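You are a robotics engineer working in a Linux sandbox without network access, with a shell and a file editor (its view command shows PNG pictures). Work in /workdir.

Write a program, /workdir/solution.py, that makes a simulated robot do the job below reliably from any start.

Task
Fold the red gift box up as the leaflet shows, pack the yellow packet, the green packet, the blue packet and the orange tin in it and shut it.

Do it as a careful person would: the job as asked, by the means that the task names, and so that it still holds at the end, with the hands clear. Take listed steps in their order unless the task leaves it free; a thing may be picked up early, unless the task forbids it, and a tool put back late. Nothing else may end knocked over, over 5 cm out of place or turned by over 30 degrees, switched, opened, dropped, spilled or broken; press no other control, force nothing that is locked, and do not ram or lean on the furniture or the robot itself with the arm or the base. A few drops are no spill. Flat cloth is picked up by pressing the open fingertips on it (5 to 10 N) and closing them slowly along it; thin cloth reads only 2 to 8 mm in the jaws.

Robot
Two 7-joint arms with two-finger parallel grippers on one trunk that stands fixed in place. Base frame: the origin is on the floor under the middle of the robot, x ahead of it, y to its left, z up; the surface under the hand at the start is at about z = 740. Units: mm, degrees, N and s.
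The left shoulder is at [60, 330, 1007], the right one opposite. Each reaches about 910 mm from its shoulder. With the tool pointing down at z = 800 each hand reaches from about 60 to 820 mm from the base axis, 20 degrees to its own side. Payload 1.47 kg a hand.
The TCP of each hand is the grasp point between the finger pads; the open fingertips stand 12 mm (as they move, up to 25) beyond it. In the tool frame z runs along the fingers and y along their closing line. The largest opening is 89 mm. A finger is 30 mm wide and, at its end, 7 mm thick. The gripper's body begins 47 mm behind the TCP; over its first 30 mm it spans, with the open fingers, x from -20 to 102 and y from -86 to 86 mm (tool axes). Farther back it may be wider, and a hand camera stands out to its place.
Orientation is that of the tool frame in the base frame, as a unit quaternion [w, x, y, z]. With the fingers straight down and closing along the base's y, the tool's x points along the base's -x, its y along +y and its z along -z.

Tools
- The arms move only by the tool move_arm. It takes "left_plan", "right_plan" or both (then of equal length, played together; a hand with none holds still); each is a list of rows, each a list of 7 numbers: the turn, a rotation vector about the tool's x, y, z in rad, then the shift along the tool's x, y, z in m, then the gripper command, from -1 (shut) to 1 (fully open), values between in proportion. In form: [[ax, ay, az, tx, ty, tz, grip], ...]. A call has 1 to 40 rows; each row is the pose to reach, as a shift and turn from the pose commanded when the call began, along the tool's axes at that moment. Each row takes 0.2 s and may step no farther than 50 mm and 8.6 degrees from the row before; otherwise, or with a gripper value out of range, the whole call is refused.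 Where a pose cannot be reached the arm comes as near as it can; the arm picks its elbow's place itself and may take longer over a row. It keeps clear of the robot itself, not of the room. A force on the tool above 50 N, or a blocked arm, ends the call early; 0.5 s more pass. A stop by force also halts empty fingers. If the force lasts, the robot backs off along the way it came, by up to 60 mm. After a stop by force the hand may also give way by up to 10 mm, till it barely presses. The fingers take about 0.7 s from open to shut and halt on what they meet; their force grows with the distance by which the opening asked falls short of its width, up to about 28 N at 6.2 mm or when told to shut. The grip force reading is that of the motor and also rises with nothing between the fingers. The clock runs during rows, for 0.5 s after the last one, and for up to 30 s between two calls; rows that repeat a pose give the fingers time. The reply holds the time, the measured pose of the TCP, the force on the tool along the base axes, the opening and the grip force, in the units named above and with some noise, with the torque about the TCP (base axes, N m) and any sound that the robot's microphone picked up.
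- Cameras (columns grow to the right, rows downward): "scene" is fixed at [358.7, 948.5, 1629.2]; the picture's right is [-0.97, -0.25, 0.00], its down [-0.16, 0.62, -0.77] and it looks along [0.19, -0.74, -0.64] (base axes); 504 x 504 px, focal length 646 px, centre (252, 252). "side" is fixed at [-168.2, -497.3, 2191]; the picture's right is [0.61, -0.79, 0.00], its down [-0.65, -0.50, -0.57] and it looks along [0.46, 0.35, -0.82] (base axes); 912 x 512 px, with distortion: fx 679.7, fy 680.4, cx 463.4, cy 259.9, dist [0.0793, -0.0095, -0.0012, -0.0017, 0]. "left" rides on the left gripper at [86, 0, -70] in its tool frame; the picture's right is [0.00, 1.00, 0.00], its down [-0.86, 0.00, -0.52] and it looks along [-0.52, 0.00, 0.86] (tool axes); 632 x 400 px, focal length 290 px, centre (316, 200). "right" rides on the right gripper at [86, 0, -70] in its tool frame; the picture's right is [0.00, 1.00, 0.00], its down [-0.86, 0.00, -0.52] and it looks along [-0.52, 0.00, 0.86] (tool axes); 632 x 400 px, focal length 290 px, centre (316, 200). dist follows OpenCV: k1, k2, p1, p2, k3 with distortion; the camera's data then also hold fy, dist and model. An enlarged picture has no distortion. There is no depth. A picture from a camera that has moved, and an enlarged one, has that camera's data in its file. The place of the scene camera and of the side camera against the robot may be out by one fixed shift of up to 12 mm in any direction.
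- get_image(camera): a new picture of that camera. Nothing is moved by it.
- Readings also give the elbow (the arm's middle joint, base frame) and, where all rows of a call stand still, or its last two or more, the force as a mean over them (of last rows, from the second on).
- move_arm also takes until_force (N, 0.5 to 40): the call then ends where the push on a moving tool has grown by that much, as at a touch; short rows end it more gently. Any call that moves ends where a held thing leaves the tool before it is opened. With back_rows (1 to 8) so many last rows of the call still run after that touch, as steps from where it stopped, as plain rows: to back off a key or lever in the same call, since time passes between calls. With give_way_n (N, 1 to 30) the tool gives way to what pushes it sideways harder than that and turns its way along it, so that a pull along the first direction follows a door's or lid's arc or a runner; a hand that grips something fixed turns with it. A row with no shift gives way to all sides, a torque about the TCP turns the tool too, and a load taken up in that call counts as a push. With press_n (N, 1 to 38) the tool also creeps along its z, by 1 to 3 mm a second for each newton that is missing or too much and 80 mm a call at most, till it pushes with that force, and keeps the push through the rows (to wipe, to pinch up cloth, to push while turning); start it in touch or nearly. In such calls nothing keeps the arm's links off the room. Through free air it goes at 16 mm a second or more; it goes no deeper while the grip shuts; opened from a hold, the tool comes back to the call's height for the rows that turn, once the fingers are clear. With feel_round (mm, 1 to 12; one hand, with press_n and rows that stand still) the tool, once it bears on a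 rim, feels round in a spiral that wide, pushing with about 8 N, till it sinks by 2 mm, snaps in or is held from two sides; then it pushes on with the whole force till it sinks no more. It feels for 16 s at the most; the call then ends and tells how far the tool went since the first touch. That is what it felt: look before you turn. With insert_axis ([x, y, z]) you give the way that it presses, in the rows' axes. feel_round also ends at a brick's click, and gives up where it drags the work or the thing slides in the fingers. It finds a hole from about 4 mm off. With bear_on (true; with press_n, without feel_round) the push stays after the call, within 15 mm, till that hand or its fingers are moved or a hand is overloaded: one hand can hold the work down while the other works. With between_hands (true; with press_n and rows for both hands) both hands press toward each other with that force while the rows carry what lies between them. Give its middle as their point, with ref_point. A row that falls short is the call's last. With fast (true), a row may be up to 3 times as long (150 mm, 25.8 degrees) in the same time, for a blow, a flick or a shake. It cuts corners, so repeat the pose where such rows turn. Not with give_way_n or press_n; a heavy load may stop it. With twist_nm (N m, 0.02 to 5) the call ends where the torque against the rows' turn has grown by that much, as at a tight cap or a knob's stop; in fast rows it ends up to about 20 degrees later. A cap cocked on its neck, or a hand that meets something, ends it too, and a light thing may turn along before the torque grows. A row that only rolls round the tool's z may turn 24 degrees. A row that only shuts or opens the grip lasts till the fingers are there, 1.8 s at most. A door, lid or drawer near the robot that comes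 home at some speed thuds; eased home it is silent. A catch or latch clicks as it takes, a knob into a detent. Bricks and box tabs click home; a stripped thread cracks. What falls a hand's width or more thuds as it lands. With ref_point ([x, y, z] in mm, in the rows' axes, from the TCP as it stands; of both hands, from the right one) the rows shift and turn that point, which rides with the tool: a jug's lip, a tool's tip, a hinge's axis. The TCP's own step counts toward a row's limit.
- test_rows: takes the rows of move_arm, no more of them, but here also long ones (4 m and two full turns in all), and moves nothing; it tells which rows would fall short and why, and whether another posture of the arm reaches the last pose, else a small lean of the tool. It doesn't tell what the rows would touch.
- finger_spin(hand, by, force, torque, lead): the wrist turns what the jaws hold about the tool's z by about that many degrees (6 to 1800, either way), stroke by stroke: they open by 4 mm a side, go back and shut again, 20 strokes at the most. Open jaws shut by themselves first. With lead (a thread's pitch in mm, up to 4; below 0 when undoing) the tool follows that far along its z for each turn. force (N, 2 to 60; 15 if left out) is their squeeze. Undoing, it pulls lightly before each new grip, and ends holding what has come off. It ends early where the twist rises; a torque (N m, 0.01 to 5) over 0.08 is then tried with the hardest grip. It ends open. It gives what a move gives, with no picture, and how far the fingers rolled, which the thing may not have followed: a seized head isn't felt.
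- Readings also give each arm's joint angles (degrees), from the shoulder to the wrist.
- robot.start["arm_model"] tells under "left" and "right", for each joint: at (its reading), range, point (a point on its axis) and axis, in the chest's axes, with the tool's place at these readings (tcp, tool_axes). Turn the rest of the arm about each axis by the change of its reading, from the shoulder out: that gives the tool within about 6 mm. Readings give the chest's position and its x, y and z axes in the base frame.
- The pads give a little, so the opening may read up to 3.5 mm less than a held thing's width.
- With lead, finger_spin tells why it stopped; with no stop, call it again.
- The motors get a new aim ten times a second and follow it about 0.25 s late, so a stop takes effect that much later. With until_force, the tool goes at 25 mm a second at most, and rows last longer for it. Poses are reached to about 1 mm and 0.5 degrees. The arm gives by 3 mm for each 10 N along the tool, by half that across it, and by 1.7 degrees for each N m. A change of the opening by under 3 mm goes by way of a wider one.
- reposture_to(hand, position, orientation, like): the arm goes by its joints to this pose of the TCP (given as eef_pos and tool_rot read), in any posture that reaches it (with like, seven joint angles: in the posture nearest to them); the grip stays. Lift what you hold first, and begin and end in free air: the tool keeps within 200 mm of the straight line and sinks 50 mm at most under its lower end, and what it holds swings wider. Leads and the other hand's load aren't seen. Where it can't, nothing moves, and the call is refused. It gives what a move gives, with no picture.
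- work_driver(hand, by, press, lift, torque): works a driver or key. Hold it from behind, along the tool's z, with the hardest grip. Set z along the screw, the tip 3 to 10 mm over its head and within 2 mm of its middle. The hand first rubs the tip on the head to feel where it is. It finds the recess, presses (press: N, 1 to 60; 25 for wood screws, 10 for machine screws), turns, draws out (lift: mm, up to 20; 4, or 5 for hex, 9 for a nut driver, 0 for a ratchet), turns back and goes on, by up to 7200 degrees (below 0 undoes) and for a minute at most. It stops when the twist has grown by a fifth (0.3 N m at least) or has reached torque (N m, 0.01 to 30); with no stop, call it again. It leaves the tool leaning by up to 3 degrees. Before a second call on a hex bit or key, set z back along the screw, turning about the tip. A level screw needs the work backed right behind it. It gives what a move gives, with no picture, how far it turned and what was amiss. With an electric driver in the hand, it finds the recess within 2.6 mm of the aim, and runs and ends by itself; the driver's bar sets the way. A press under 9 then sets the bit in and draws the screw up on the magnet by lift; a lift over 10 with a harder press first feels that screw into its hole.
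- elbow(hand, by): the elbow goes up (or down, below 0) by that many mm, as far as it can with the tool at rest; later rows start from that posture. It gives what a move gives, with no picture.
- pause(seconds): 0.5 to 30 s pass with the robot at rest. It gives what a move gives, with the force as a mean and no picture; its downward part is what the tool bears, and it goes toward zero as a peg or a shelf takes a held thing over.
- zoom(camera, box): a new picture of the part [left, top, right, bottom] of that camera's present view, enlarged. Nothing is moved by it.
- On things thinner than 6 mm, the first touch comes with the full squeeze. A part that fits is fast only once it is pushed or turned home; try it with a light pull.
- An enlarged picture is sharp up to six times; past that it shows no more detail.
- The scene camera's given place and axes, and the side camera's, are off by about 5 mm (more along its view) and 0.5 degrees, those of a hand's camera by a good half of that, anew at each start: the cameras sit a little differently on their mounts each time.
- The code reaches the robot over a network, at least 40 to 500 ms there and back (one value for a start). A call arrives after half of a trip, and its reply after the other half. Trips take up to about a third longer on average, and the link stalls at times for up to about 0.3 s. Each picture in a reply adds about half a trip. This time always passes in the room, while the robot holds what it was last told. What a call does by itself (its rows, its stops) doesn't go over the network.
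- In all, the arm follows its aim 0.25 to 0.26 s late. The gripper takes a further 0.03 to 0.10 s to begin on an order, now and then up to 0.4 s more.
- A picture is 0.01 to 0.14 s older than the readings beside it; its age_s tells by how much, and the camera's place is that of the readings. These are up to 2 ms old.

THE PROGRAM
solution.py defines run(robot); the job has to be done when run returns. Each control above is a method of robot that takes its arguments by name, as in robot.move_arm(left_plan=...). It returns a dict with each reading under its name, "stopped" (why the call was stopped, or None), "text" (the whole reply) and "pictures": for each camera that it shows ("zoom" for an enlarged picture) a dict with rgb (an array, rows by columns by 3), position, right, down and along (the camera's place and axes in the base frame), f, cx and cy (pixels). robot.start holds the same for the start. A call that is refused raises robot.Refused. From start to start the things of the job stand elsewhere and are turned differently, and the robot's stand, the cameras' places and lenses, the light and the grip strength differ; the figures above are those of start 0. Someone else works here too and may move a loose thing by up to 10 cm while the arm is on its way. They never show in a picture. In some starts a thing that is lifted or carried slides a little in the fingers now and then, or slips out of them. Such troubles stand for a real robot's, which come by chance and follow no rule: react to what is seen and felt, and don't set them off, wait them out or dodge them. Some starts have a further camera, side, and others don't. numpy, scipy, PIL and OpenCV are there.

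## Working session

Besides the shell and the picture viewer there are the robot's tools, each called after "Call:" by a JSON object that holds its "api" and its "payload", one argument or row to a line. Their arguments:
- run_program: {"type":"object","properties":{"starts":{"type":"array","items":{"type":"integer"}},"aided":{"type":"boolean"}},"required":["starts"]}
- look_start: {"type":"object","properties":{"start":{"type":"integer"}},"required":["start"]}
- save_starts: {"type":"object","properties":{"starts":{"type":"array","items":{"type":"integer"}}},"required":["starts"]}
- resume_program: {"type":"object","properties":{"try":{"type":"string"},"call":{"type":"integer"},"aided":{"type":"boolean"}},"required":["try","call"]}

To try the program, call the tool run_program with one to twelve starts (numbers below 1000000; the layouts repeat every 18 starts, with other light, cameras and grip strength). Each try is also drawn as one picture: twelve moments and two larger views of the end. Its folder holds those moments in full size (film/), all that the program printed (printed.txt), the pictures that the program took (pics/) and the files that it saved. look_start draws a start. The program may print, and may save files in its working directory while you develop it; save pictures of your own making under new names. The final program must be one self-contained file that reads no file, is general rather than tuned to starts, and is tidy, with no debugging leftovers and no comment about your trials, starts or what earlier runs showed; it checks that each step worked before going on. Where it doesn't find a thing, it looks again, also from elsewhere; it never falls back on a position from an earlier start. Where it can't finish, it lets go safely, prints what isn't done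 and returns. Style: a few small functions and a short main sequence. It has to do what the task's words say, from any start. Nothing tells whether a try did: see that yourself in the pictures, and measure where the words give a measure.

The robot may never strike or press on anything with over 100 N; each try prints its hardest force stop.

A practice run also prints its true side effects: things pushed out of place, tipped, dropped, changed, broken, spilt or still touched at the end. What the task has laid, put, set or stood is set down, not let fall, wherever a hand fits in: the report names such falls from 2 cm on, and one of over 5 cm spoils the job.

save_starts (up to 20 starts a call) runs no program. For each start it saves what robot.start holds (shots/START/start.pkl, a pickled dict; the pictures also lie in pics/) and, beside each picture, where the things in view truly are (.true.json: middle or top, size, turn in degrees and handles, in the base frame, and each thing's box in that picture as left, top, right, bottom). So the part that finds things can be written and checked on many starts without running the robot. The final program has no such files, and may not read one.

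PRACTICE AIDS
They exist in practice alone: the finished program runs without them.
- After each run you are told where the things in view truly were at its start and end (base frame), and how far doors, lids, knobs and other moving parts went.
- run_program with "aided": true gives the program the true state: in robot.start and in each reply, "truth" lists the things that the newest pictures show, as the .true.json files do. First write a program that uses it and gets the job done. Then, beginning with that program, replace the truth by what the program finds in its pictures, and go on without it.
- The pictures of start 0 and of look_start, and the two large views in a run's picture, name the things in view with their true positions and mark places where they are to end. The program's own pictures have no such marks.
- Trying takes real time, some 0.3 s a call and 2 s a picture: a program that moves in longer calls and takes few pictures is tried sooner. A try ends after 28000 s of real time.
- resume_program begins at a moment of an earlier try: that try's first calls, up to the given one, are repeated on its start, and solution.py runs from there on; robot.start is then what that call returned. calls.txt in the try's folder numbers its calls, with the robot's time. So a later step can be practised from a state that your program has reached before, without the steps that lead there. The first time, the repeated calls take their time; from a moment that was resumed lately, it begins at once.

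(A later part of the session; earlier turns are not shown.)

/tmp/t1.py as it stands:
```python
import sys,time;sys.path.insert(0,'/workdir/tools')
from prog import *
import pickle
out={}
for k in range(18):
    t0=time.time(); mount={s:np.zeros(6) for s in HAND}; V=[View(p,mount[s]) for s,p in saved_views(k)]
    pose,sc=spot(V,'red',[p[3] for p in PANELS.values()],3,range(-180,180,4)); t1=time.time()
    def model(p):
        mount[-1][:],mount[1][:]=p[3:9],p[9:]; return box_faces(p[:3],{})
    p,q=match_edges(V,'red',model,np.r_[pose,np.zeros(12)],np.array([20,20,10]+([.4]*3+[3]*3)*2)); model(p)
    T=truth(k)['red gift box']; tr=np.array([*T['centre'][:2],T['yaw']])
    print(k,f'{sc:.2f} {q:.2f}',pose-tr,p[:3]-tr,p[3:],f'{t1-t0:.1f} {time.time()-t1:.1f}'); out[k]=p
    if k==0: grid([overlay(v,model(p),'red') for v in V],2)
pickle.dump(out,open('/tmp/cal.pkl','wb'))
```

```bash
cd /workdir; wc -l src/*.py; cat src/a_arms.py
```

```text
  218 src/a_arms.py
  233 src/b_vision.py
  185 src/c_look.py
  248 src/d_tray.py
  192 src/e_lid.py
  182 src/f_pack.py
   33 src/g_main.py
 1291 total
"""Folds the red gift box, packs the three packets and the tin in it, and shuts it.

Places are given in the box's frame: origin on the table under the middle of its floor,
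X to its right, Y toward its lid, Z up. Lengths are in mm, angles in degrees.
A hand is named by its side, LEFT = -1 or RIGHT = +1, so that steps can be mirrored.
"""
import re
from collections import namedtuple
from itertools import permutations, product

import cv2
import numpy as np
from scipy.optimize import least_squares
from scipy.spatial.transform import Rotation

TABLE = 740.0
LEFT, RIGHT = -1, 1
HAND = {LEFT: "left", RIGHT: "right"}
EX, EY, EZ = np.eye(3)
GIVE = 0.68  # mm by which the arm yields to each newton


class Failed(Exception):
    """A step did not work."""


# ---------------------------------------------------------------- geometry

def cs(angle):
    return np.cos(np.radians(angle)), np.sin(np.radians(angle))


def spin(axis, angle):
    return Rotation.from_rotvec(np.radians(angle) * np.asarray(axis, float))


def wrap(angle, low=-180):
    return (angle - low) % 360 + low


def to_base(pose, points):
    """Points of a thing that lies on the table at pose (x, y, turn), in the base frame."""
    return spin(EZ, pose[2]).apply(points) + [pose[0], pose[1], TABLE]


def from_base(pose, points):
    return spin(EZ, -pose[2]).apply(np.asarray(points) - [pose[0], pose[1], TABLE])


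def tool(side, yaw, out=0, back=0):
    """Fingers down. Yaw 0, 90, 180, 270: the camera is in front, inside, behind, outside.
    The wrist leans to its own side by out and toward the lid by back."""
    down = Rotation.from_matrix([[0, -1, 0], [-1, 0, 0], [0, 0, -1]])
    return spin([-back, side * out, 0], 1) * spin(EZ, -side * yaw) * down


def yaw_of(side, rot):
    camera = rot.apply(EX)
    return wrap(np.degrees(np.arctan2(-side * camera[0], -camera[1])), -40)


def jaw_axis(rot, toward):
    axis = rot.apply(EY)
    return axis * np.sign(axis @ toward)


def tip_length(gap):
    """How far the fingertips stand beyond the TCP at this opening."""
    return np.sqrt(55 ** 2 - (gap / 2 - 9) ** 2) - 29.9


# ---------------------------------------------------------------- arms

Way = namedtuple("Way", "tip rot gap", defaults=(None, None, None))
STAY = Way()


class Rig:
    """Both arms, driven by the point between the fingertips in the box's frame."""

    def __init__(self, robot):
        self.robot = robot
        self.reading = dict(robot.start)
        self.box = np.array([0.0, 0.0, -90.0])
        self.folds = {}
        self.mount = {side: np.zeros(6) for side in HAND}
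        self.camera = {}
        self.views, self.goods, self.table = [], {}, None
        self.aim = {side: self.measured(side) for side in HAND}
        self.opening = {side: min(self.gap(side), 89) for side in HAND}
        self.clicks = 0

    def call(self, name, **args):
        reply = getattr(self.robot, name)(**args)
        self.reading.update(reply)
        self.clicks += reply["text"].count("click")
        return reply

    def pause(self, seconds):
        self.call("pause", seconds=seconds)

    def frame(self):
        return spin(EZ, self.box[2])

    def measured(self, side):
        w, x, y, z = self.reading[HAND[side] + "_tool_rot"]
        return np.array(self.reading[HAND[side] + "_eef_pos"]), Rotation.from_quat([x, y, z, w])

    def gap(self, side):
        return self.reading[HAND[side] + "_finger_gap"]

    def force(self, side):
        return self.frame().inv().apply(self.reading[HAND[side] + "_force"])

    def _way(self, position, rot, gap):
        tip = from_base(self.box, position + rot.apply(EZ) * tip_length(gap))
        return Way(tip, self.frame().inv() * rot, gap)

    def _tcp(self, way):
        rot = self.frame() * way.rot
        return to_base(self.box, way.tip) - rot.apply(EZ) * tip_length(way.gap), rot

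    def at(self, side):
        """Where the fingertips are."""
        return self._way(*self.measured(side), self.gap(side))

    def told(self, side):
        """Where the fingertips were last sent."""
        return self._way(*self.aim[side], self.opening[side])

    def _fill(self, way, before):
        tip, rot, gap = (old if new is None else new for new, old in zip(Way(*way), before))
        return Way(np.asarray(tip, float), rot, gap)

    def _steps(self, paths, speed, turn):
        """Cuts the paths into rows of 0.2 s; each row holds a waypoint for every moving hand."""
        here, rows = {side: self.told(side) for side in paths}, []
        for i in range(max(map(len, paths.values()))):
            there = {s: self._fill(path[min(i, len(path) - 1)], here[s]) for s, path in paths.items()}
            turns = {s: (here[s].rot.inv() * there[s].rot).as_rotvec() for s in paths}
            count = int(np.ceil(max(max(np.linalg.norm(there[s].tip - here[s].tip) / speed * 5,
                                        np.degrees(np.linalg.norm(turns[s])) / turn * 5,
                                        abs(there[s].gap - here[s].gap) / 22, 1) for s in paths) - 1e-6))
            for t in np.arange(1, count + 1) / count:
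                rows.append({s: Way(a.tip + t * (there[s].tip - a.tip), a.rot * Rotation.from_rotvec(t * turns[s]),
                                    a.gap + t * (there[s].gap - a.gap)) for s, a in here.items()})
            here = there
        return rows

    def _row(self, side, way):
        (start, start_rot), (position, rot) = self.aim[side], self._tcp(way)
        back = start_rot.inv()
        return [*(back * rot).as_rotvec(), *back.apply(position - start) / 1000, float(np.clip(way.gap / 44.5 - 1, -1, 1))]

    def _settle(self, side, way, reply, pressing):
        """Keeps track of the pose that the arm is commanded to."""
        position, rot = self.measured(side)
        load = np.array(self.reading[HAND[side] + "_force"])
        self.aim[side], self.opening[side] = self._tcp(way), way.gap
        astray = np.linalg.norm(position - self.aim[side][0]) > 4.5 and np.linalg.norm(load) < 1.8
        if "now the measured" in (reply["stopped"] or ""):
            self.aim[side] = position, rot
        elif reply["stopped"] or astray or pressing or "out of reach" in reply["text"]:
            self.aim[side] = position - 0.6 * load, rot

    def move(self, paths, speed=150, turn=40, carrying=False, **options):
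        """Plays {side: waypoints} together and returns why the move stopped, if it did. A row that
        falls short, or card that slips off a pushing finger, ends a call but not the move."""
        rows, catch_up = self._steps(paths, speed, turn), []
        while rows:
            part = (catch_up + rows)[:40]
            plans = {HAND[s] + "_plan": [self._row(s, row[s]) for row in part] for s in paths}
            reply = self.call("move_arm", **plans, **options)
            for side in paths:
                self._settle(side, part[-1][side], reply, "press_n" in options)
            stopped = reply["stopped"]
            if stopped and len(paths) == 1:
                self._settle(-side, self.told(-side), reply, True)
            if stopped and (carrying or options or "left the tool" not in stopped):
                return stopped
            cut = re.search(r"(?:stopped in|arm can:) row (\d+)", reply["text"])
            rows = rows[max((int(cut[1]) if cut else len(part)) - len(catch_up), 1):]
            catch_up = self._steps({s: [rows[0][s]] for s in paths}, speed, turn)[:-1] if rows else []
        return None

    def go(self, side, *ways, **options):
        return self.move({side: ways}, **options)

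    def travel(self, side, way):
        """Goes through free air to a waypoint and arrives with the elbow up."""
        here = self.told(side)
        way = self._fill(way, here)
        if abs(way.gap - here.gap) > 1:
            self.go(side, Way(gap=way.gap))
        position, rot = self._tcp(way)
        wrist = position - 200 * rot.apply(EZ)
        swing = np.degrees(np.arctan2(330 + side * wrist[1], wrist[0] - 60))
        x, y, z, w = rot.as_quat()
        try:
            self.call("reposture_to", hand=HAND[side], position=position.tolist(), orientation=[w, x, y, z],
                      like=[swing, 5, 0, 110, 0, 75, swing + yaw_of(side, spin(EZ, 90) * rot) - 180])
            self.aim[side] = position, rot
        except self.robot.Refused:
            start, end = yaw_of(side, here.rot), yaw_of(side, way.rot)
            self.go(side, *[Way(here.tip + t * (way.tip - here.tip), tool(side, start + t * (end - start)))
                            for t in (0.25, 0.5, 0.75) if abs(end - start) > 120], way)

    def lift(self, side, z=100):
        tip = self.told(side).tip
        if tip[2] < z - 5:
            self.go(side, Way([*tip[:2], z]))

    def view(self, side):
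        """Takes a picture; the camera's place is reckoned from the hand's, which is known better."""
        picture = self.call("get_image", camera=HAND[side])["pictures"][HAND[side]]
        position, rot = self.measured(side)
        offset = self.camera.setdefault(side, rot.inv().apply(picture["position"] - position))
        return View({**picture, "position": position + rot.apply(offset)}, self.mount[side])
```

```bash
cd /workdir; cat src/d_tray.py
```

```text
# ---------------------------------------------------------------- folding the tray

def until(done, act, what, tries=4):
    """Repeats an action till its check passes."""
    for _ in range(tries):
        if done():
            return
        act()
    if not done():
        raise Failed(what)


def bear_down(rig, side, force):
    """Keeps pressing down with this force, and takes out any sideways pull."""
    for share in (0.5, 1, 1):
        pull = rig.force(side) * [1, 1, 0]
        rig.go(side, *[Way(rig.told(side).tip + GIVE * pull)] * 4, press_n=share * force, bear_on=True)


def hold_floor(rig, side, x=55, y=-15, out=12, back=4, force=27):
    """Pins the floor to the table with shut fingertips; the other hand then looks where the box is."""
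    for _ in range(3):
        park(rig, side)
        rig.go(side, Way((side * x, y, 100), tool(side, 270, out, back), 0), Way((side * x, y, 14)))
        rig.go(side, Way((side * x, y, -5)), speed=15, until_force=3)
        if rig.at(side).tip[2] < 10:
            bear_down(rig, side, force)
        look(rig, sides=[-side])
        if np.linalg.norm(rig.at(side).tip - (side * x, y, 3)) < 10 and rig.force(side)[2] > force / 2:
            return
    raise Failed("the box could not be held down")


def let_go(rig, *loose):
    """Takes both hands off the box and measures it."""
    for side in HAND:
        park(rig, side)
    look(rig, *loose)


def prise(rig, side, origin, out, edge, yaw, top, push=12):
    """Bends a flat panel up by the friction of a finger pad that is pushed against its cut edge.
    edge(angle) is that edge's distance along out from the origin, and its height."""
    def pad(distance, z, lean=0):
        rot = spin(np.cross(out, EZ), lean - 3.6) * tool(side, yaw)
        return Way(origin + out * distance + EZ * z - jaw_axis(rot, out) * 85 / 2, rot, 85)

    def lifted(angle, preload):
        (c, s), (distance, z) = cs(angle), edge(angle)
        return pad(distance - preload * c, max(-3, z - 1.5 - 0.7 * preload * s), 0.08 * angle)

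    def load(angle):
        c, s = cs(angle)
        return rig.force(side) @ (c * out + s * EZ)

    rim, preload = edge(0)[0], 8
    rig.go(side, pad(rim + 8, 100), pad(rim + 8, 24))
    rig.go(side, pad(rim + 8, -5), speed=20, until_force=2)
    if rig.at(side).tip[2] > 10:
        return False
    rig.go(side, pad(rim + 6, -3), pad(rim - preload, -3), speed=25)
    for _ in range(3):
        if abs(load(0) - push) > 2:
            preload += np.clip((push - load(0)) / 1.1, -3, 5)
            rig.go(side, pad(rim - preload, -3), speed=25)
    rig.go(side, *[lifted(angle, preload) for angle in range(4, 21, 4)], speed=25)
    if load(14) > 3:
        preload += np.clip((push - 1 - load(14)) / 1.1, -2, 4)
        rig.go(side, *[lifted(angle, preload) for angle in range(20, top + 1, 5)], speed=25)
    if load(top) < 2:
        return False
    rig.go(side, *[lifted(angle, 0) for angle in range(top - 5, 14, -10)], pad(rim + 8, edge(15)[1] - 5), speed=60)
    return True


def fold_side(rig, side):
    """Folds a side well past upright, since it springs back, while the other hand holds the floor."""
    out, crease, rot = side * EX, np.array([side * 101.5, -15, 0]), tool(side, 180, 3)

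    def pushing(angle, lead):
        (c, s), gap = cs(angle), np.interp(angle, [60, 110], [85, 35])
        overlap = np.interp(angle, [15, 90], [8, 10])
        radius, sink = (49, overlap) if angle <= 90 else (49 - overlap, 0)
        pad = crease + out * (radius * c + 1.5 * s - lead) + EZ * max(1, 1.5 + radius * s - 1.5 * c - sink)
        return Way(pad - jaw_axis(rot, out) * gap / 2, rot, gap)

    hold_floor(rig, -side)
    if rig.folds.get(("side", side), 0) > 12:
        rig.go(side, pushing(10, -8)._replace(tip=pushing(10, -8).tip + 100 * EZ))
    elif not prise(rig, side, crease, out, lambda a: (49 * cs(a)[0], 1.5 + 49 * cs(a)[1]), 180, 45):
        return let_go(rig, ("side", side))
    angles = [*range(15, 60, 5), *range(60, 141, 10)]
    rig.go(side, pushing(10, -8), *[pushing(a, np.interp(a, [15, 50], [4, 1])) for a in angles], speed=50)
    rig.pause(12)
    rig.go(side, *[pushing(a, -2) for a in range(130, 59, -10)], speed=80)
    rig.folds["side", side] = 80
    let_go(rig, ("side", side))


def sweep_ear(rig, side, end):
    """Sweeps an ear of an upright side inward with shut fingers; end is -1 for the front, +1 for the back."""
    def pushing(angle, away=0, z=24):
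        (c, s), offset = cs(angle), 16.5 + away
        return Way((side * (103 - 40 * s + offset * c), end * (66 + 40 * c + offset * s), z), tool(side, 270), 0)

    rig.go(side, pushing(0, 14, 100), pushing(0, 14))
    rig.go(side, *[pushing(a) for a in (*range(0, 91, 15), 100, 112, 125, 137, 150)], speed=60)
    rig.pause(4)
    rig.go(side, *[pushing(a) for a in range(150, 59, -15)], speed=80)
    if end < 0:
        rig.go(side, pushing(20), Way((side * 135, -70, 30)), Way((side * 132, -40, 30)))
        rig.go(side, Way((side * 116, -40, 30)), Way((side * 132, -40, 30)), speed=30)
    rig.lift(side)


def fold_front_ear(rig, side):
    hold_floor(rig, -side)
    sweep_ear(rig, side, -1)
    rig.folds["front ear", side] = 85
    let_go(rig, ("front ear", side), ("side", side))


def front_strip(front, ridge, inner, along, outside):
    """(Y, Z) of a point along the inner wall and off its middle plane, at these angles of the three creases."""
    point, total = np.array([-69, 1.5]), 0
    for angle, length in ((front, 49), (ridge, 7), (inner, along)):
        total += angle
        c, s = cs(total)
        point = point + length * np.array([-c, s])
    return point - outside * np.array([s, c])


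def roll_front(rig):
    """Raises the front wall and rolls the inner wall over the ears, between the right hand's fingers."""
    def rolling(front, ridge, inner, back, gap=None, slack=0, outside=5.5):
        rot = tool(RIGHT, 270, 0, back)
        jaw = jaw_axis(rot, EY)
        pad = np.array([25, *front_strip(front, ridge, inner, 34, outside)]) - 3.5 * jaw + 3.5 * rot.apply(EZ)
        gap = (pad[1] + 70.5) / jaw[1] + slack if gap is None else gap
        return Way(pad - jaw * gap / 2, rot, gap)

    rig.lift(RIGHT, 60)
    rig.go(RIGHT, Way((25, -195, 60), tool(RIGHT, 270), 0), Way((25, -190, 10), tool(RIGHT, 270, 0, -20)))
    curls = {a: np.interp(a, [0, 15, 90], [14, 25, 30]) for a in range(0, 41, 10)}
    rig.go(RIGHT, *[rolling(a, curl, curl, -20, 0, outside=12 - 0.1625 * a) for a, curl in curls.items()],
           *[rolling(a, 30, 30, -20, gap) for a, gap in ((50, 10), (60, 25), (70, 40), (83, 55))], speed=50)
    rig.go(RIGHT, *[rolling(*pose, slack=slack) for *pose, slack in (
        (84, 38, 38, -20, 21), (84, 46, 45, -20, 19), (84, 53, 52, -20, 15), (85, 58, 56, -20, 9),
        (87, 64, 61, -17, 1), (89, 71, 67, -14, 0))], speed=40)


def squeeze_front(rig):
    """Shuts the fingers on both walls and pulls harder till they lie together. Unless the ears still
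    hold the inner wall up, its tabs drag on the floor, and it has to be squeezed at its foot."""
    z = 6 if rig.at(RIGHT).tip[2] < 33 else 15
    rig.go(RIGHT, Way((25, -55, 17), tool(RIGHT, 270), 32), Way((25, -55, z)), speed=30)
    rig.go(RIGHT, Way((25, -65.5, z), gap=0), speed=20)
    for pull in (0, 0, 3, 6, 9, 12, 15, 15, 15):
        rig.go(RIGHT, *[Way((25, -65.5 - pull, z))] * 6)
        if rig.gap(RIGHT) < 11:
            break
    rig.go(RIGHT, Way(rig.at(RIGHT).tip + GIVE * rig.force(RIGHT) * EY, gap=8), STAY, speed=30)


def press_ridge(rig, side, x, y, out):
    """Bears down on the top of the front wall with shut fingers."""
    rig.lift(side, 90)
    rig.go(side, Way((side * x, y, 90), tool(side, 270, out), 0), Way((side * x, y, 66)))
    rig.go(side, Way((side * x, y, 45)), speed=15, until_force=3)
    bear_down(rig, side, 34)


def lock_front(rig):
    """Rolls the front strip up into a double wall and presses its tabs into the slots."""
    def edge(angle):
        return front_strip(0, 0.52 * angle, 0.48 * angle, 46.5, 0) * [-1, 1]

    hold_floor(rig, LEFT, 62, 25, 10, 18, 30)
    if rig.folds.get("front", 0) > 75:
        rig.go(RIGHT, Way((25, -55, 100), tool(RIGHT, 270), 55), Way((25, -55, 30)))
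    elif rig.folds.get("inner", 0) > 18 or prise(rig, RIGHT, 10 * EX, -EY, edge, 270, 80):
        roll_front(rig)
    else:
        return let_go(rig, "inner")
    squeeze_front(rig)
    y = np.clip(rig.at(RIGHT).tip[1] + 1, -75, -60)
    press_ridge(rig, LEFT, 72, y, 22)
    rig.go(RIGHT, Way(gap=min(rig.gap(RIGHT) + 20, 85)), STAY)
    press_ridge(rig, RIGHT, 62, y, 14)
    rig.move({side: [Way(rig.at(side).tip + h * EZ) for h in (0, 25)] for side in HAND}, speed=40)
    rig.folds.update({"front": 90, "ridge": 85, "inner": 95})
    rig.folds.update({(name, side): 89 for name in ("side", "front ear") for side in HAND})
    let_go(rig, "front")


def grip_wall(rig, side):
    """Pinches the double front wall, with the wrist leaning out of the other hand's way."""
    rot, grip = tool(side, 270, 35), np.array([side * 25, -65.5, 24])
    for _ in range(3):
        park(rig, side)
        rig.go(side, Way(grip - 90 * rot.apply(EZ), rot, 40), Way(grip))
        rig.go(side, Way(gap=0), STAY, STAY)
        if 6 < rig.gap(side) < 16:
            return
        back_out(rig, side)
        let_go(rig)
    raise Failed("the front wall could not be gripped")


def back_out(rig, side, gap=36, distance=70):
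    """Opens the fingers and draws them back along their length."""
    rig.go(side, Way(gap=gap), STAY)
    here = rig.told(side)
    rig.go(side, Way(here.tip - distance * here.rot.apply(EZ)))


def slide(rig, outlines):
    """Slides the tray, held by its wall in the right hand, near to the robot."""
    note_goods(rig, rig.views)
    poses = route(rig, rig.box, outlines, [], max(rig.table.edge + 90, 420))
    rig.go(RIGHT, *[carried(rig, rig.told(RIGHT), rig.box, pose) for pose in poses[2::3]], speed=60, turn=20)
    rig.box = poses[-1]


def fold_back_ear(rig, side):
    grip_wall(rig, -side)
    if side == LEFT:
        slide(rig, [PANELS[name][3] for name in ("floor", "back", "lid", "flap", ("wing", LEFT), ("wing", RIGHT))])
    look(rig, sides=[side])
    sweep_ear(rig, side, 1)
    back_out(rig, -side)
    rig.folds["back ear", side] = 85
    let_go(rig, ("back ear", side))


def fold_each(rig, name, act, least):
    """Folds the left and the right one of a pair of panels until each stays at the least angle."""
    for side in HAND:
        until(lambda: rig.folds.get((name, side), 0) > least, lambda: act(rig, side), f"the {HAND[side]} {name} does not stay folded")


def fold_tray(rig):
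    fold_each(rig, "side", fold_side, 70)
    fold_each(rig, "front ear", fold_front_ear, 68)
    until(lambda: rig.folds.get("front", 0) > 80 and rig.clicks > 0, lambda: lock_front(rig), "the front wall is not locked")
    fold_each(rig, "back ear", fold_back_ear, 68)
```

```bash
cd /workdir; cat src/e_lid.py src/g_main.py; cat dev/trace.py dev/t1.py tools/build.sh
```

```text
# ---------------------------------------------------------------- folding and shutting the lid

LID = ("back", "lid", "flap")
WINGS = (("wing", LEFT), ("wing", RIGHT))
UPRIGHT = (68, 24, 0)


def lid_frame(back, lid):
    """The middle of the flap's crease, the way up along the lid, and the way from it into the box."""
    up = np.array([0, *cs(back + lid)])
    return np.array([0, 69, 1.5]) + 49 * np.array([0, *cs(back)]) + 128.5 * up, up, np.cross(EX, up)


def along_panel(side, angle, out, yaw=270):
    """Fingers pointing down along a panel that stands at this angle to the table."""
    return spin(EX, angle - 90) * tool(side, yaw, out)


def raise_back(rig):
    """Tips the tray so that a finger gets under the flap, and sweeps the back wall upright."""
    def tipped(tilt, point):
        return spin(EX, tilt).apply(point + 70.5 * EY) - 70.5 * EY

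    def holding(tilt):
        return Way(tipped(tilt, holder.tip), spin(EX, tilt) * holder.rot)

    def pushing(back, lid, tilt=0, aside=0, off=0):
        c, s = cs(tilt + back + lid)
        tip = tipped(tilt, lid_frame(back, lid)[0]) - (86 + aside) * EX
        tip += (12 - 22 * s) * np.array([0, c, s]) + (30 * max(c, 0) + 14 * s + off) * np.array([0, s, -c])
        return Way(tip, tool(LEFT, 270, 38), 0)

    grip_wall(rig, RIGHT)
    look(rig, sides=[LEFT])
    holder, beside = rig.told(RIGHT), pushing(0, 0, 20, 60)
    rig.go(RIGHT, holding(10), holding(20), turn=20)
    rig.travel(LEFT, beside._replace(tip=beside.tip + 60 * EZ))
    rig.go(LEFT, pushing(0, 0, 20, 40, 14), pushing(0, 0, 20, 0, 14), speed=80)
    rig.move({LEFT: [pushing(0, 0, 20), pushing(16, 3, 10), pushing(32, 6)], RIGHT: [holding(t) for t in (20, 10, 0)]},
             speed=60, turn=12)
    rig.go(LEFT, *[pushing(*folds) for folds in ((46, 8), (60, 10), (75, 12), (90, 14), (90, 24), (90, 33))], speed=80)
    rig.pause(5)
    rig.go(LEFT, pushing(80, 24), pushing(65, 20), pushing(50, 16), pushing(42, 14, off=10), pushing(42, 14, 0, 50, 10), speed=100)
    back_out(rig, RIGHT)
    rig.folds.update(back=46, lid=16)
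    let_go(rig, *LID)


def pinching(side, back, lid, flap, along):
    """Fingers astride the flap, their tips this far from its crease; below 0 they reach on over the lid."""
    angle = back + lid + flap
    return Way(lid_frame(back, lid)[0] + side * 42 * EX + along * np.array([0, *cs(angle)]), along_panel(side, angle, 10), 0)


def pinch_lid(rig, side, folds, along, shut_at=None):
    """Comes down over the flap and shuts on it; tells whether there is card between the fingers."""
    above, way = pinching(side, *folds, 50).tip, pinching(side, *folds, along)
    rig.travel(side, Way(above + side * 110 * EX, along_panel(side, max(sum(folds), 80), 10), 56))
    rig.go(side, Way(above), Way(way.tip), speed=100)
    rig.go(side, pinching(side, *shut_at, along) if shut_at else Way(gap=0), STAY, STAY, speed=50)
    return 1.5 < rig.gap(side) < 6


def sweep_wing(rig, side):
    """Sweeps a wing almost flat against the upright lid, which the other hand holds."""
    def pushing(angle, radius=30, off=8.5):
        c, s = cs(angle)
        tip = hinge + radius * (side * c * EX + s * inward) + off * (side * s * EX - c * inward)
        return Way(tip, along_panel(side, sum(UPRIGHT), 45, 90), 0)

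    look(rig, "back", "lid", sides=[side])
    _, up, inward = lid_frame(*UPRIGHT[:2])
    hinge = rig.at(-side).tip * [0, 1, 1] + side * 97 * EX - 37 * up
    rig.travel(side, pushing(0, 85, 25)._replace(tip=pushing(0, 85, 25).tip + 40 * up))
    rig.go(side, pushing(0, 70, 25), pushing(0, 34, 25))
    rig.go(side, *[pushing(a, np.interp(a, [30, 90], [34, 30])) for a in range(0, 166, 15)], speed=50)
    rig.pause(5)
    rig.go(side, *[pushing(a, off=13.5) for a in range(150, 59, -15)], pushing(60, 40, 35), speed=80)
    rig.go(side, Way(pushing(60, 50, 75).tip + 40 * up))
    rig.folds["wing", side] = 92


def measure_wings(rig):
    """The wings stand out against the table only when seen from the front."""
    rig.travel(LEFT, Way((-20, 20, 230), tool(LEFT, 0, 0, -20), 0))
    values = fit_box(rig.views + [rig.view(LEFT)], rig.box, rig.folds, ("back", "lid", *WINGS))
    rig.folds.update(zip(WINGS, (0, 0) if values is None else values[5:]))


def fold_wings(rig):
    """Holds the lid upright by its top and sweeps each wing that needs it; the hands take turns at holding."""
    grip_wall(rig, RIGHT)
    look(rig, "back", "lid", sides=[LEFT])
    held = pinch_lid(rig, LEFT, (rig.folds["back"], rig.folds["lid"], 0), -21, (52, 20, 0))
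    if held:
        rig.go(LEFT, pinching(LEFT, *UPRIGHT, -21), speed=80)
        rig.folds.update(zip(LID, UPRIGHT))
    back_out(rig, RIGHT)
    if held and rig.folds.get(("wing", RIGHT), 0) < 86:
        sweep_wing(rig, RIGHT)
    if held and rig.folds.get(("wing", LEFT), 0) < 86:
        for side in (RIGHT, LEFT):
            if not pinch_lid(rig, side, UPRIGHT, -21):
                raise Failed("the lid could not be passed from hand to hand")
            back_out(rig, -side, 44, 35)
            rig.go(-side, Way(rig.told(-side).tip - side * 110 * EX))
            if side == RIGHT:
                sweep_wing(rig, LEFT)
    if held:
        rig.go(LEFT, pinching(LEFT, 52, 20, 0, -21), speed=80)
        rig.folds.update(back=46, lid=15)
    rig.go(LEFT, Way(gap=56), STAY)
    rig.go(LEFT, Way(pinching(LEFT, 46, 15, 0, 55).tip, along_panel(LEFT, 80, 10)), speed=100)
    let_go(rig, *LID)
    measure_wings(rig)


def fold_flap(rig):
    """Pinches the flap and rolls it far over, laying the lid back to let the wrist turn."""
    grip_wall(rig, RIGHT)
    look(rig, "back", "lid", sides=[LEFT])
    if pinch_lid(rig, LEFT, [rig.folds[name] for name in LID], 14):
        rolls = ((36, 18, 45), (24, 13, 85), (13, 8, 120), (6, 4, 137))
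        rig.go(LEFT, *[pinching(LEFT, *folds, 14) for folds in rolls if folds[2] > rig.folds["flap"]], speed=100)
        rig.pause(5)
        rig.go(LEFT, pinching(LEFT, 18, 12, 112, 14), pinching(LEFT, 32, 18, 84, 14), speed=100)
        rig.folds.update(back=22, lid=15, flap=80)
    back_out(rig, LEFT, 38, 50)
    back_out(rig, RIGHT)
    let_go(rig, *LID)


def fold_lid(rig):
    until(lambda: rig.folds.get("back", 0) > 30, lambda: raise_back(rig), "the back wall is not up")
    until(lambda: min(rig.folds.get(wing, 0) for wing in WINGS) >= 83, lambda: fold_wings(rig), "the lid's wings do not stay folded")
    until(lambda: rig.folds["flap"] > 65, lambda: fold_flap(rig), "the lid's flap does not stay folded")


def measure_lid(rig):
    """A lid that is ajar shows against the table when seen across the box."""
    for side in HAND:
        park(rig, side)
    rig.travel(LEFT, Way((-130, -35, 160), tool(LEFT, 0, 25), 0))
    values = fit_box([rig.view(side) for side in HAND], rig.box, {**rig.folds, "back": 88, "lid": 92}, ("back", "lid"))
    if values is not None and values[3:].sum() > 176:
        rig.folds.update(back=88, lid=92)
        park(rig, LEFT)
    else:
        rig.folds.update(back=55, lid=30)
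        let_go(rig, *LID)


def shut_lid(rig):
    """The left hand pushes the lid over. The right one holds the front wall down and, as a shoehorn, leads the flap in."""
    def horn(lean, depth):
        return Way(np.array([45, -69, 52 - depth]) - 4.2 * np.array([0, *cs(lean)]), tool(RIGHT, 0, 0, -lean), 0)

    def behind(back, lid, off=15, up=-20):
        return Way(lid_frame(back, lid)[0] + [-50, off, up], tool(LEFT, 270, 15), 0)

    def pushing(angle, off, back=90):
        crease, up, inward = lid_frame(back, angle - back)
        return Way(crease - 50 * EX - 23.5 * up - off * inward)

    def jammed():
        return np.linalg.norm(rig.force(LEFT)) > 9

    rest = rig.folds["back"], rig.folds["lid"]
    rig.travel(RIGHT, Way((45, -90, 120), tool(RIGHT, 0, 0, -20), 0))
    rig.go(RIGHT, horn(28, -10))
    rig.go(RIGHT, horn(28, 10), speed=15, until_force=3)
    rig.go(RIGHT, horn(28, 13), STAY, speed=20)
    rig.travel(LEFT, behind(*rest, 25, 70))
    rig.go(LEFT, behind(*rest, 25))
    rig.go(LEFT, *[behind(*folds) for folds in ((25, 16), (39, 20), (50, 24), (62, 28)) if sum(folds) > sum(rest)],
           pushing(105, 12, 75), pushing(118, 9, 88), pushing(130, 8), pushing(140, 7), pushing(148, 7), speed=70)
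    if not jammed():
        rig.go(RIGHT, horn(20, 11), horn(12, 11), horn(3, 11), turn=15)
        rig.go(LEFT, pushing(154, 6), pushing(160, 6), pushing(167, 6), STAY, speed=20)
    if jammed():
        rig.go(LEFT, *[pushing(angle, 12) for angle in (140, 130, 118)], speed=60)
        rig.lift(LEFT, 230)
    else:
        rig.go(RIGHT, horn(3, -10), horn(20, -40), speed=40)
        rig.go(LEFT, pushing(174, 5), pushing(180, 5), pushing(183.5, 5), STAY, speed=20)
        rig.pause(3)
        rig.go(LEFT, Way(rig.told(LEFT).tip + 12 * EZ), speed=20)
        rig.go(LEFT, Way(rig.told(LEFT).tip + [0, -50, 90]))
    rig.go(RIGHT, horn(20, -60))
    measure_lid(rig)


# ---------------------------------------------------------------- the job

def shut(rig):
    def again():
        if rig.folds["flap"] < 65:
            fold_flap(rig)
        shut_lid(rig)

    until(lambda: rig.folds["back"] + rig.folds["lid"] > 175, again, "the lid does not stay shut")


def hands_off(rig):
    """Sets down whatever is carried and takes both hands away."""
    for side in HAND:
        if rig.gap(side) > max(rig.opening[side] + 5, 35):
            rig.go(side, Way([*rig.told(side).tip[:2], 3]), until_force=3)
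        back_out(rig, side, min(rig.gap(side) + 35, 89), 70)
    for side in HAND:
        park(rig, side)


def run(robot):
    rig = Rig(robot)
    steps = [("lay the blank straight", lambda rig: square_blank(rig, survey(rig))), ("fold the tray", fold_tray),
             ("fold the back wall and the lid", fold_lid), ("pack the goods", pack), ("shut the box", shut)]
    for i, (_, step) in enumerate(steps):
        try:
            step(rig)
        except (Failed, robot.Refused) as trouble:
            print(f"Stopped: {trouble}. Not done: {', '.join(what for what, _ in steps[i:])}.")
            return hands_off(rig)

# ---- dev tracing
import sys as _sys,pickle as _pk
_LOG=open('log.txt','w'); _T={}; _N=[0]; _ST={}
np.set_printoptions(suppress=True,precision=1,linewidth=250)
def log(*a): print(*a,file=_LOG,flush=True)
_f=lambda v:'('+' '.join(f'{x:.0f}' for x in v)+')'
_g=lambda v:'('+' '.join(f'{x:.1f}' for x in v)+')'
_AB={'front':'front wall','ridge':'wall top','inner':'inner wall','back':'back wall','flap':'lid flap','wing':'lid wing'}
def _tn(n): return _AB.get(n,n) if isinstance(n,str) else HAND[n[1]]+' '+_AB.get(n[0],n[0])
def _who():
    f=_sys._getframe(2); n=[]
    while f and len(n)<2:
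        if f.f_code.co_name not in ('move','go','call','_call','lift','<lambda>','until','travel','pause','_move','_look'): n.append(f.f_code.co_name+(':%d'%f.f_lineno if not n else ''))
        f=f.f_back
    return '<'.join(n)
_oc=Rig.call
def _call(s,name,**a):
    _ST[_N[0]]=dict(box=s.box.copy(),folds=dict(s.folds),aim={h:(p.copy(),r.as_quat()) for h,(p,r) in s.aim.items()},opening=dict(s.opening),clicks=s.clicks,goods=dict(s.goods),who=_who())
    _N[0]+=1
    try: r=_oc(s,name,**a)
    except s.robot.Refused as e:
        log(f'!! #{_N[0]} refused',name,e,_who()); raise
    for t in r.get('truth',[]): _T[t['name'].replace('red gift box ','')]=t
    s._seen={t['name'].replace('red gift box ','') for t in r.get('truth',[])}
    if name in('move_arm','reposture_to','pause'):
        odd=[l for l in r['text'].split('\n') if not l.startswith(('time','left_','right_','chest','left joints','right joints','stops so far','truth')) and 'as much as was asked' not in l]
        if odd: log(f'!! #{_N[0]}',_who(),' / '.join(l[:170] for l in odd))
    return r
Rig.call=_call
_om=Rig.move; _last={}
def _angles(s,full=False):
    out=[]
    for n,t in _T.items():
        if 'now' in t and n in s._seen and (abs(t['now']-_last.get(n,0))>1.5 or full and abs(t['now'])>1.5):
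            out.append(''.join(w[0] for w in n.split()).upper()+f"={t['now']:.0f}"); _last[n]=t['now']
    return ' '.join(out)
def _err(pose):
    b=_T.get('red gift box')
    return _g([*from_base(pose,b['centre'])[:2],wrap(b['yaw']-pose[2])])+(f" tilt{b['tilt']}" if b.get('tilt') else '') if b else ''
def _move(s,paths,**k):
    r=_om(s,paths,**k)
    log(f"  #{_N[0]} t{s.reading['time']:.0f} {_who()}",*[f"{HAND[h][0]}{_f(s.at(h).tip)}F{_f(s.force(h))}g{s.gap(h):.0f}" for h in HAND if h in paths or np.linalg.norm(s.force(h))>3],_angles(s),'box',_err(s.box),'touch' if r else '')
    return r
Rig.move=_move
_ol=look; _ome=match_edges; _q=[0]
def match_edges(*a,**k):
    r=_ome(*a,**k); _q[0]=r[1]; return r
def look(rig,*loose,**k):
    before=(rig.box.copy(),dict(rig.folds))
    try: p=_ol(rig,*loose,**k)
    finally: _pk.dump(([(v.picture,v.mount) for v in rig.views],before,loose,dict(_T)),open(f'look{_N[0]:03d}.pkl','wb'))
    log(f"LOOK #{_N[0]} t{rig.reading['time']:.0f} {_who()} at {_f(p)} q={_q[0]:.2f} err",_err(p),*[f"{_tn(n)}={rig.folds[n]:.0f}/{_T.get(_tn(n),{}).get('now',-99):.0f}" for n in loose],'|',_angles(rig,True))
    return p

def dump(rig): _pk.dump((_ST,rig.mount,rig.camera,rig.table and tuple(rig.table)),open('state.pkl','wb'))
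def resumed(robot):
    import base64,zlib
    st,mount,camera,table,n=_pk.loads(zlib.decompress(base64.b64decode(_STATE))); rig=Rig(robot); _N[0]=n
    rig.mount,rig.camera,rig.table=mount,camera,Table(*table); st.pop('who'); aim=st.pop('aim'); rig.__dict__.update(st)
    for h,(p,q) in aim.items():
        if np.linalg.norm(rig.measured(h)[0]-p)<35: rig.aim[h]=(p,Rotation.from_quat(q))
    return rig
_omw=measure_wings
def measure_wings(rig):
    _omw(rig); log(f"LOOK #{_N[0]} wings q={_q[0]:.2f}",*[f"{rig.folds[n]:.0f}/{_T.get(_tn(n),{}).get('now',-99):.0f}" for n in WINGS])
_GN={'yellow':'yellow packet','green':'green packet','blue':'blue packet','orange':'orange tin'}
_ong=note_goods
def note_goods(rig,views):
    seen=_ong(rig,views)
    def e(n):
        t=_T.get(_GN[n]); p=rig.goods[n]
        return n[0]+_f(from_base(rig.box,[*p[:2],TABLE])[:2])+(_f([*(p[:2]-t['centre'][:2]),t['centre'][2]-749,0 if n=='orange' else wrap(2*(p[2]-t['yaw']))/2]) if t else '')
    log(f"GOODS #{_N[0]} t{rig.reading['time']:.0f} {_who()}",*map(e,seen)); _pk.dump(([(v.picture,v.mount) for v in views],dict(_T)),open(f'goods{_N[0]:03d}.pkl','wb'))
    return seen
_opg=plan_grasp
def plan_grasp(rig,name):
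    g=_opg(rig,name); w=over_goods(rig,name,*g[:3])
    log(f"PLAN {name} tip{_g(g.grip.tip)} w{g.grip.gap} lean{np.degrees(np.arcsin(g.grip.rot.apply(EX)[2])):.0f} yaw{yaw_of(RIGHT,w.rot):.0f} open{g.opening} slot{g.slot} yaw{yaw_of(RIGHT,in_slot(g.grip,g.slot).rot):.0f} strain {strain(rig,w):.0f} {strain(rig,in_slot(g.grip,g.slot)):.0f}")
    return g
_ofb=fit_box
def fit_box(views,pose,folds,loose):
    v=_ofb(views,pose,folds,loose)
    if _sys._getframe(1).f_code.co_name=='measure_lid':
        log(f'LOOK #{_N[0]} lid q={_q[0]:.2f}',v,_T.get('lid',{}).get('now'),_T.get('back wall',{}).get('now')); _pk.dump(([(w.picture,w.mount) for w in views],(pose,folds),loose,dict(_T)),open(f'look{_N[0]:03d}.pkl','wb'))
    return v

_oh=hands_off
def hands_off(rig): log('FAILED',_sys.exc_info()[1]); _oh(rig)
_orun=run; _oi=Rig.__init__; _R=[]
def _init(s,r): _oi(s,r); _R.append(s)
Rig.__init__=_init
def run(robot):
    try: _orun(robot); log('END',_angles(_R[0],True))
    finally: dump(_R[0])
#!/bin/sh
cd /workdir; cat src/*.py "$@" > solution.py; python -c "import ast;ast.parse(open('solution.py').read())"
```

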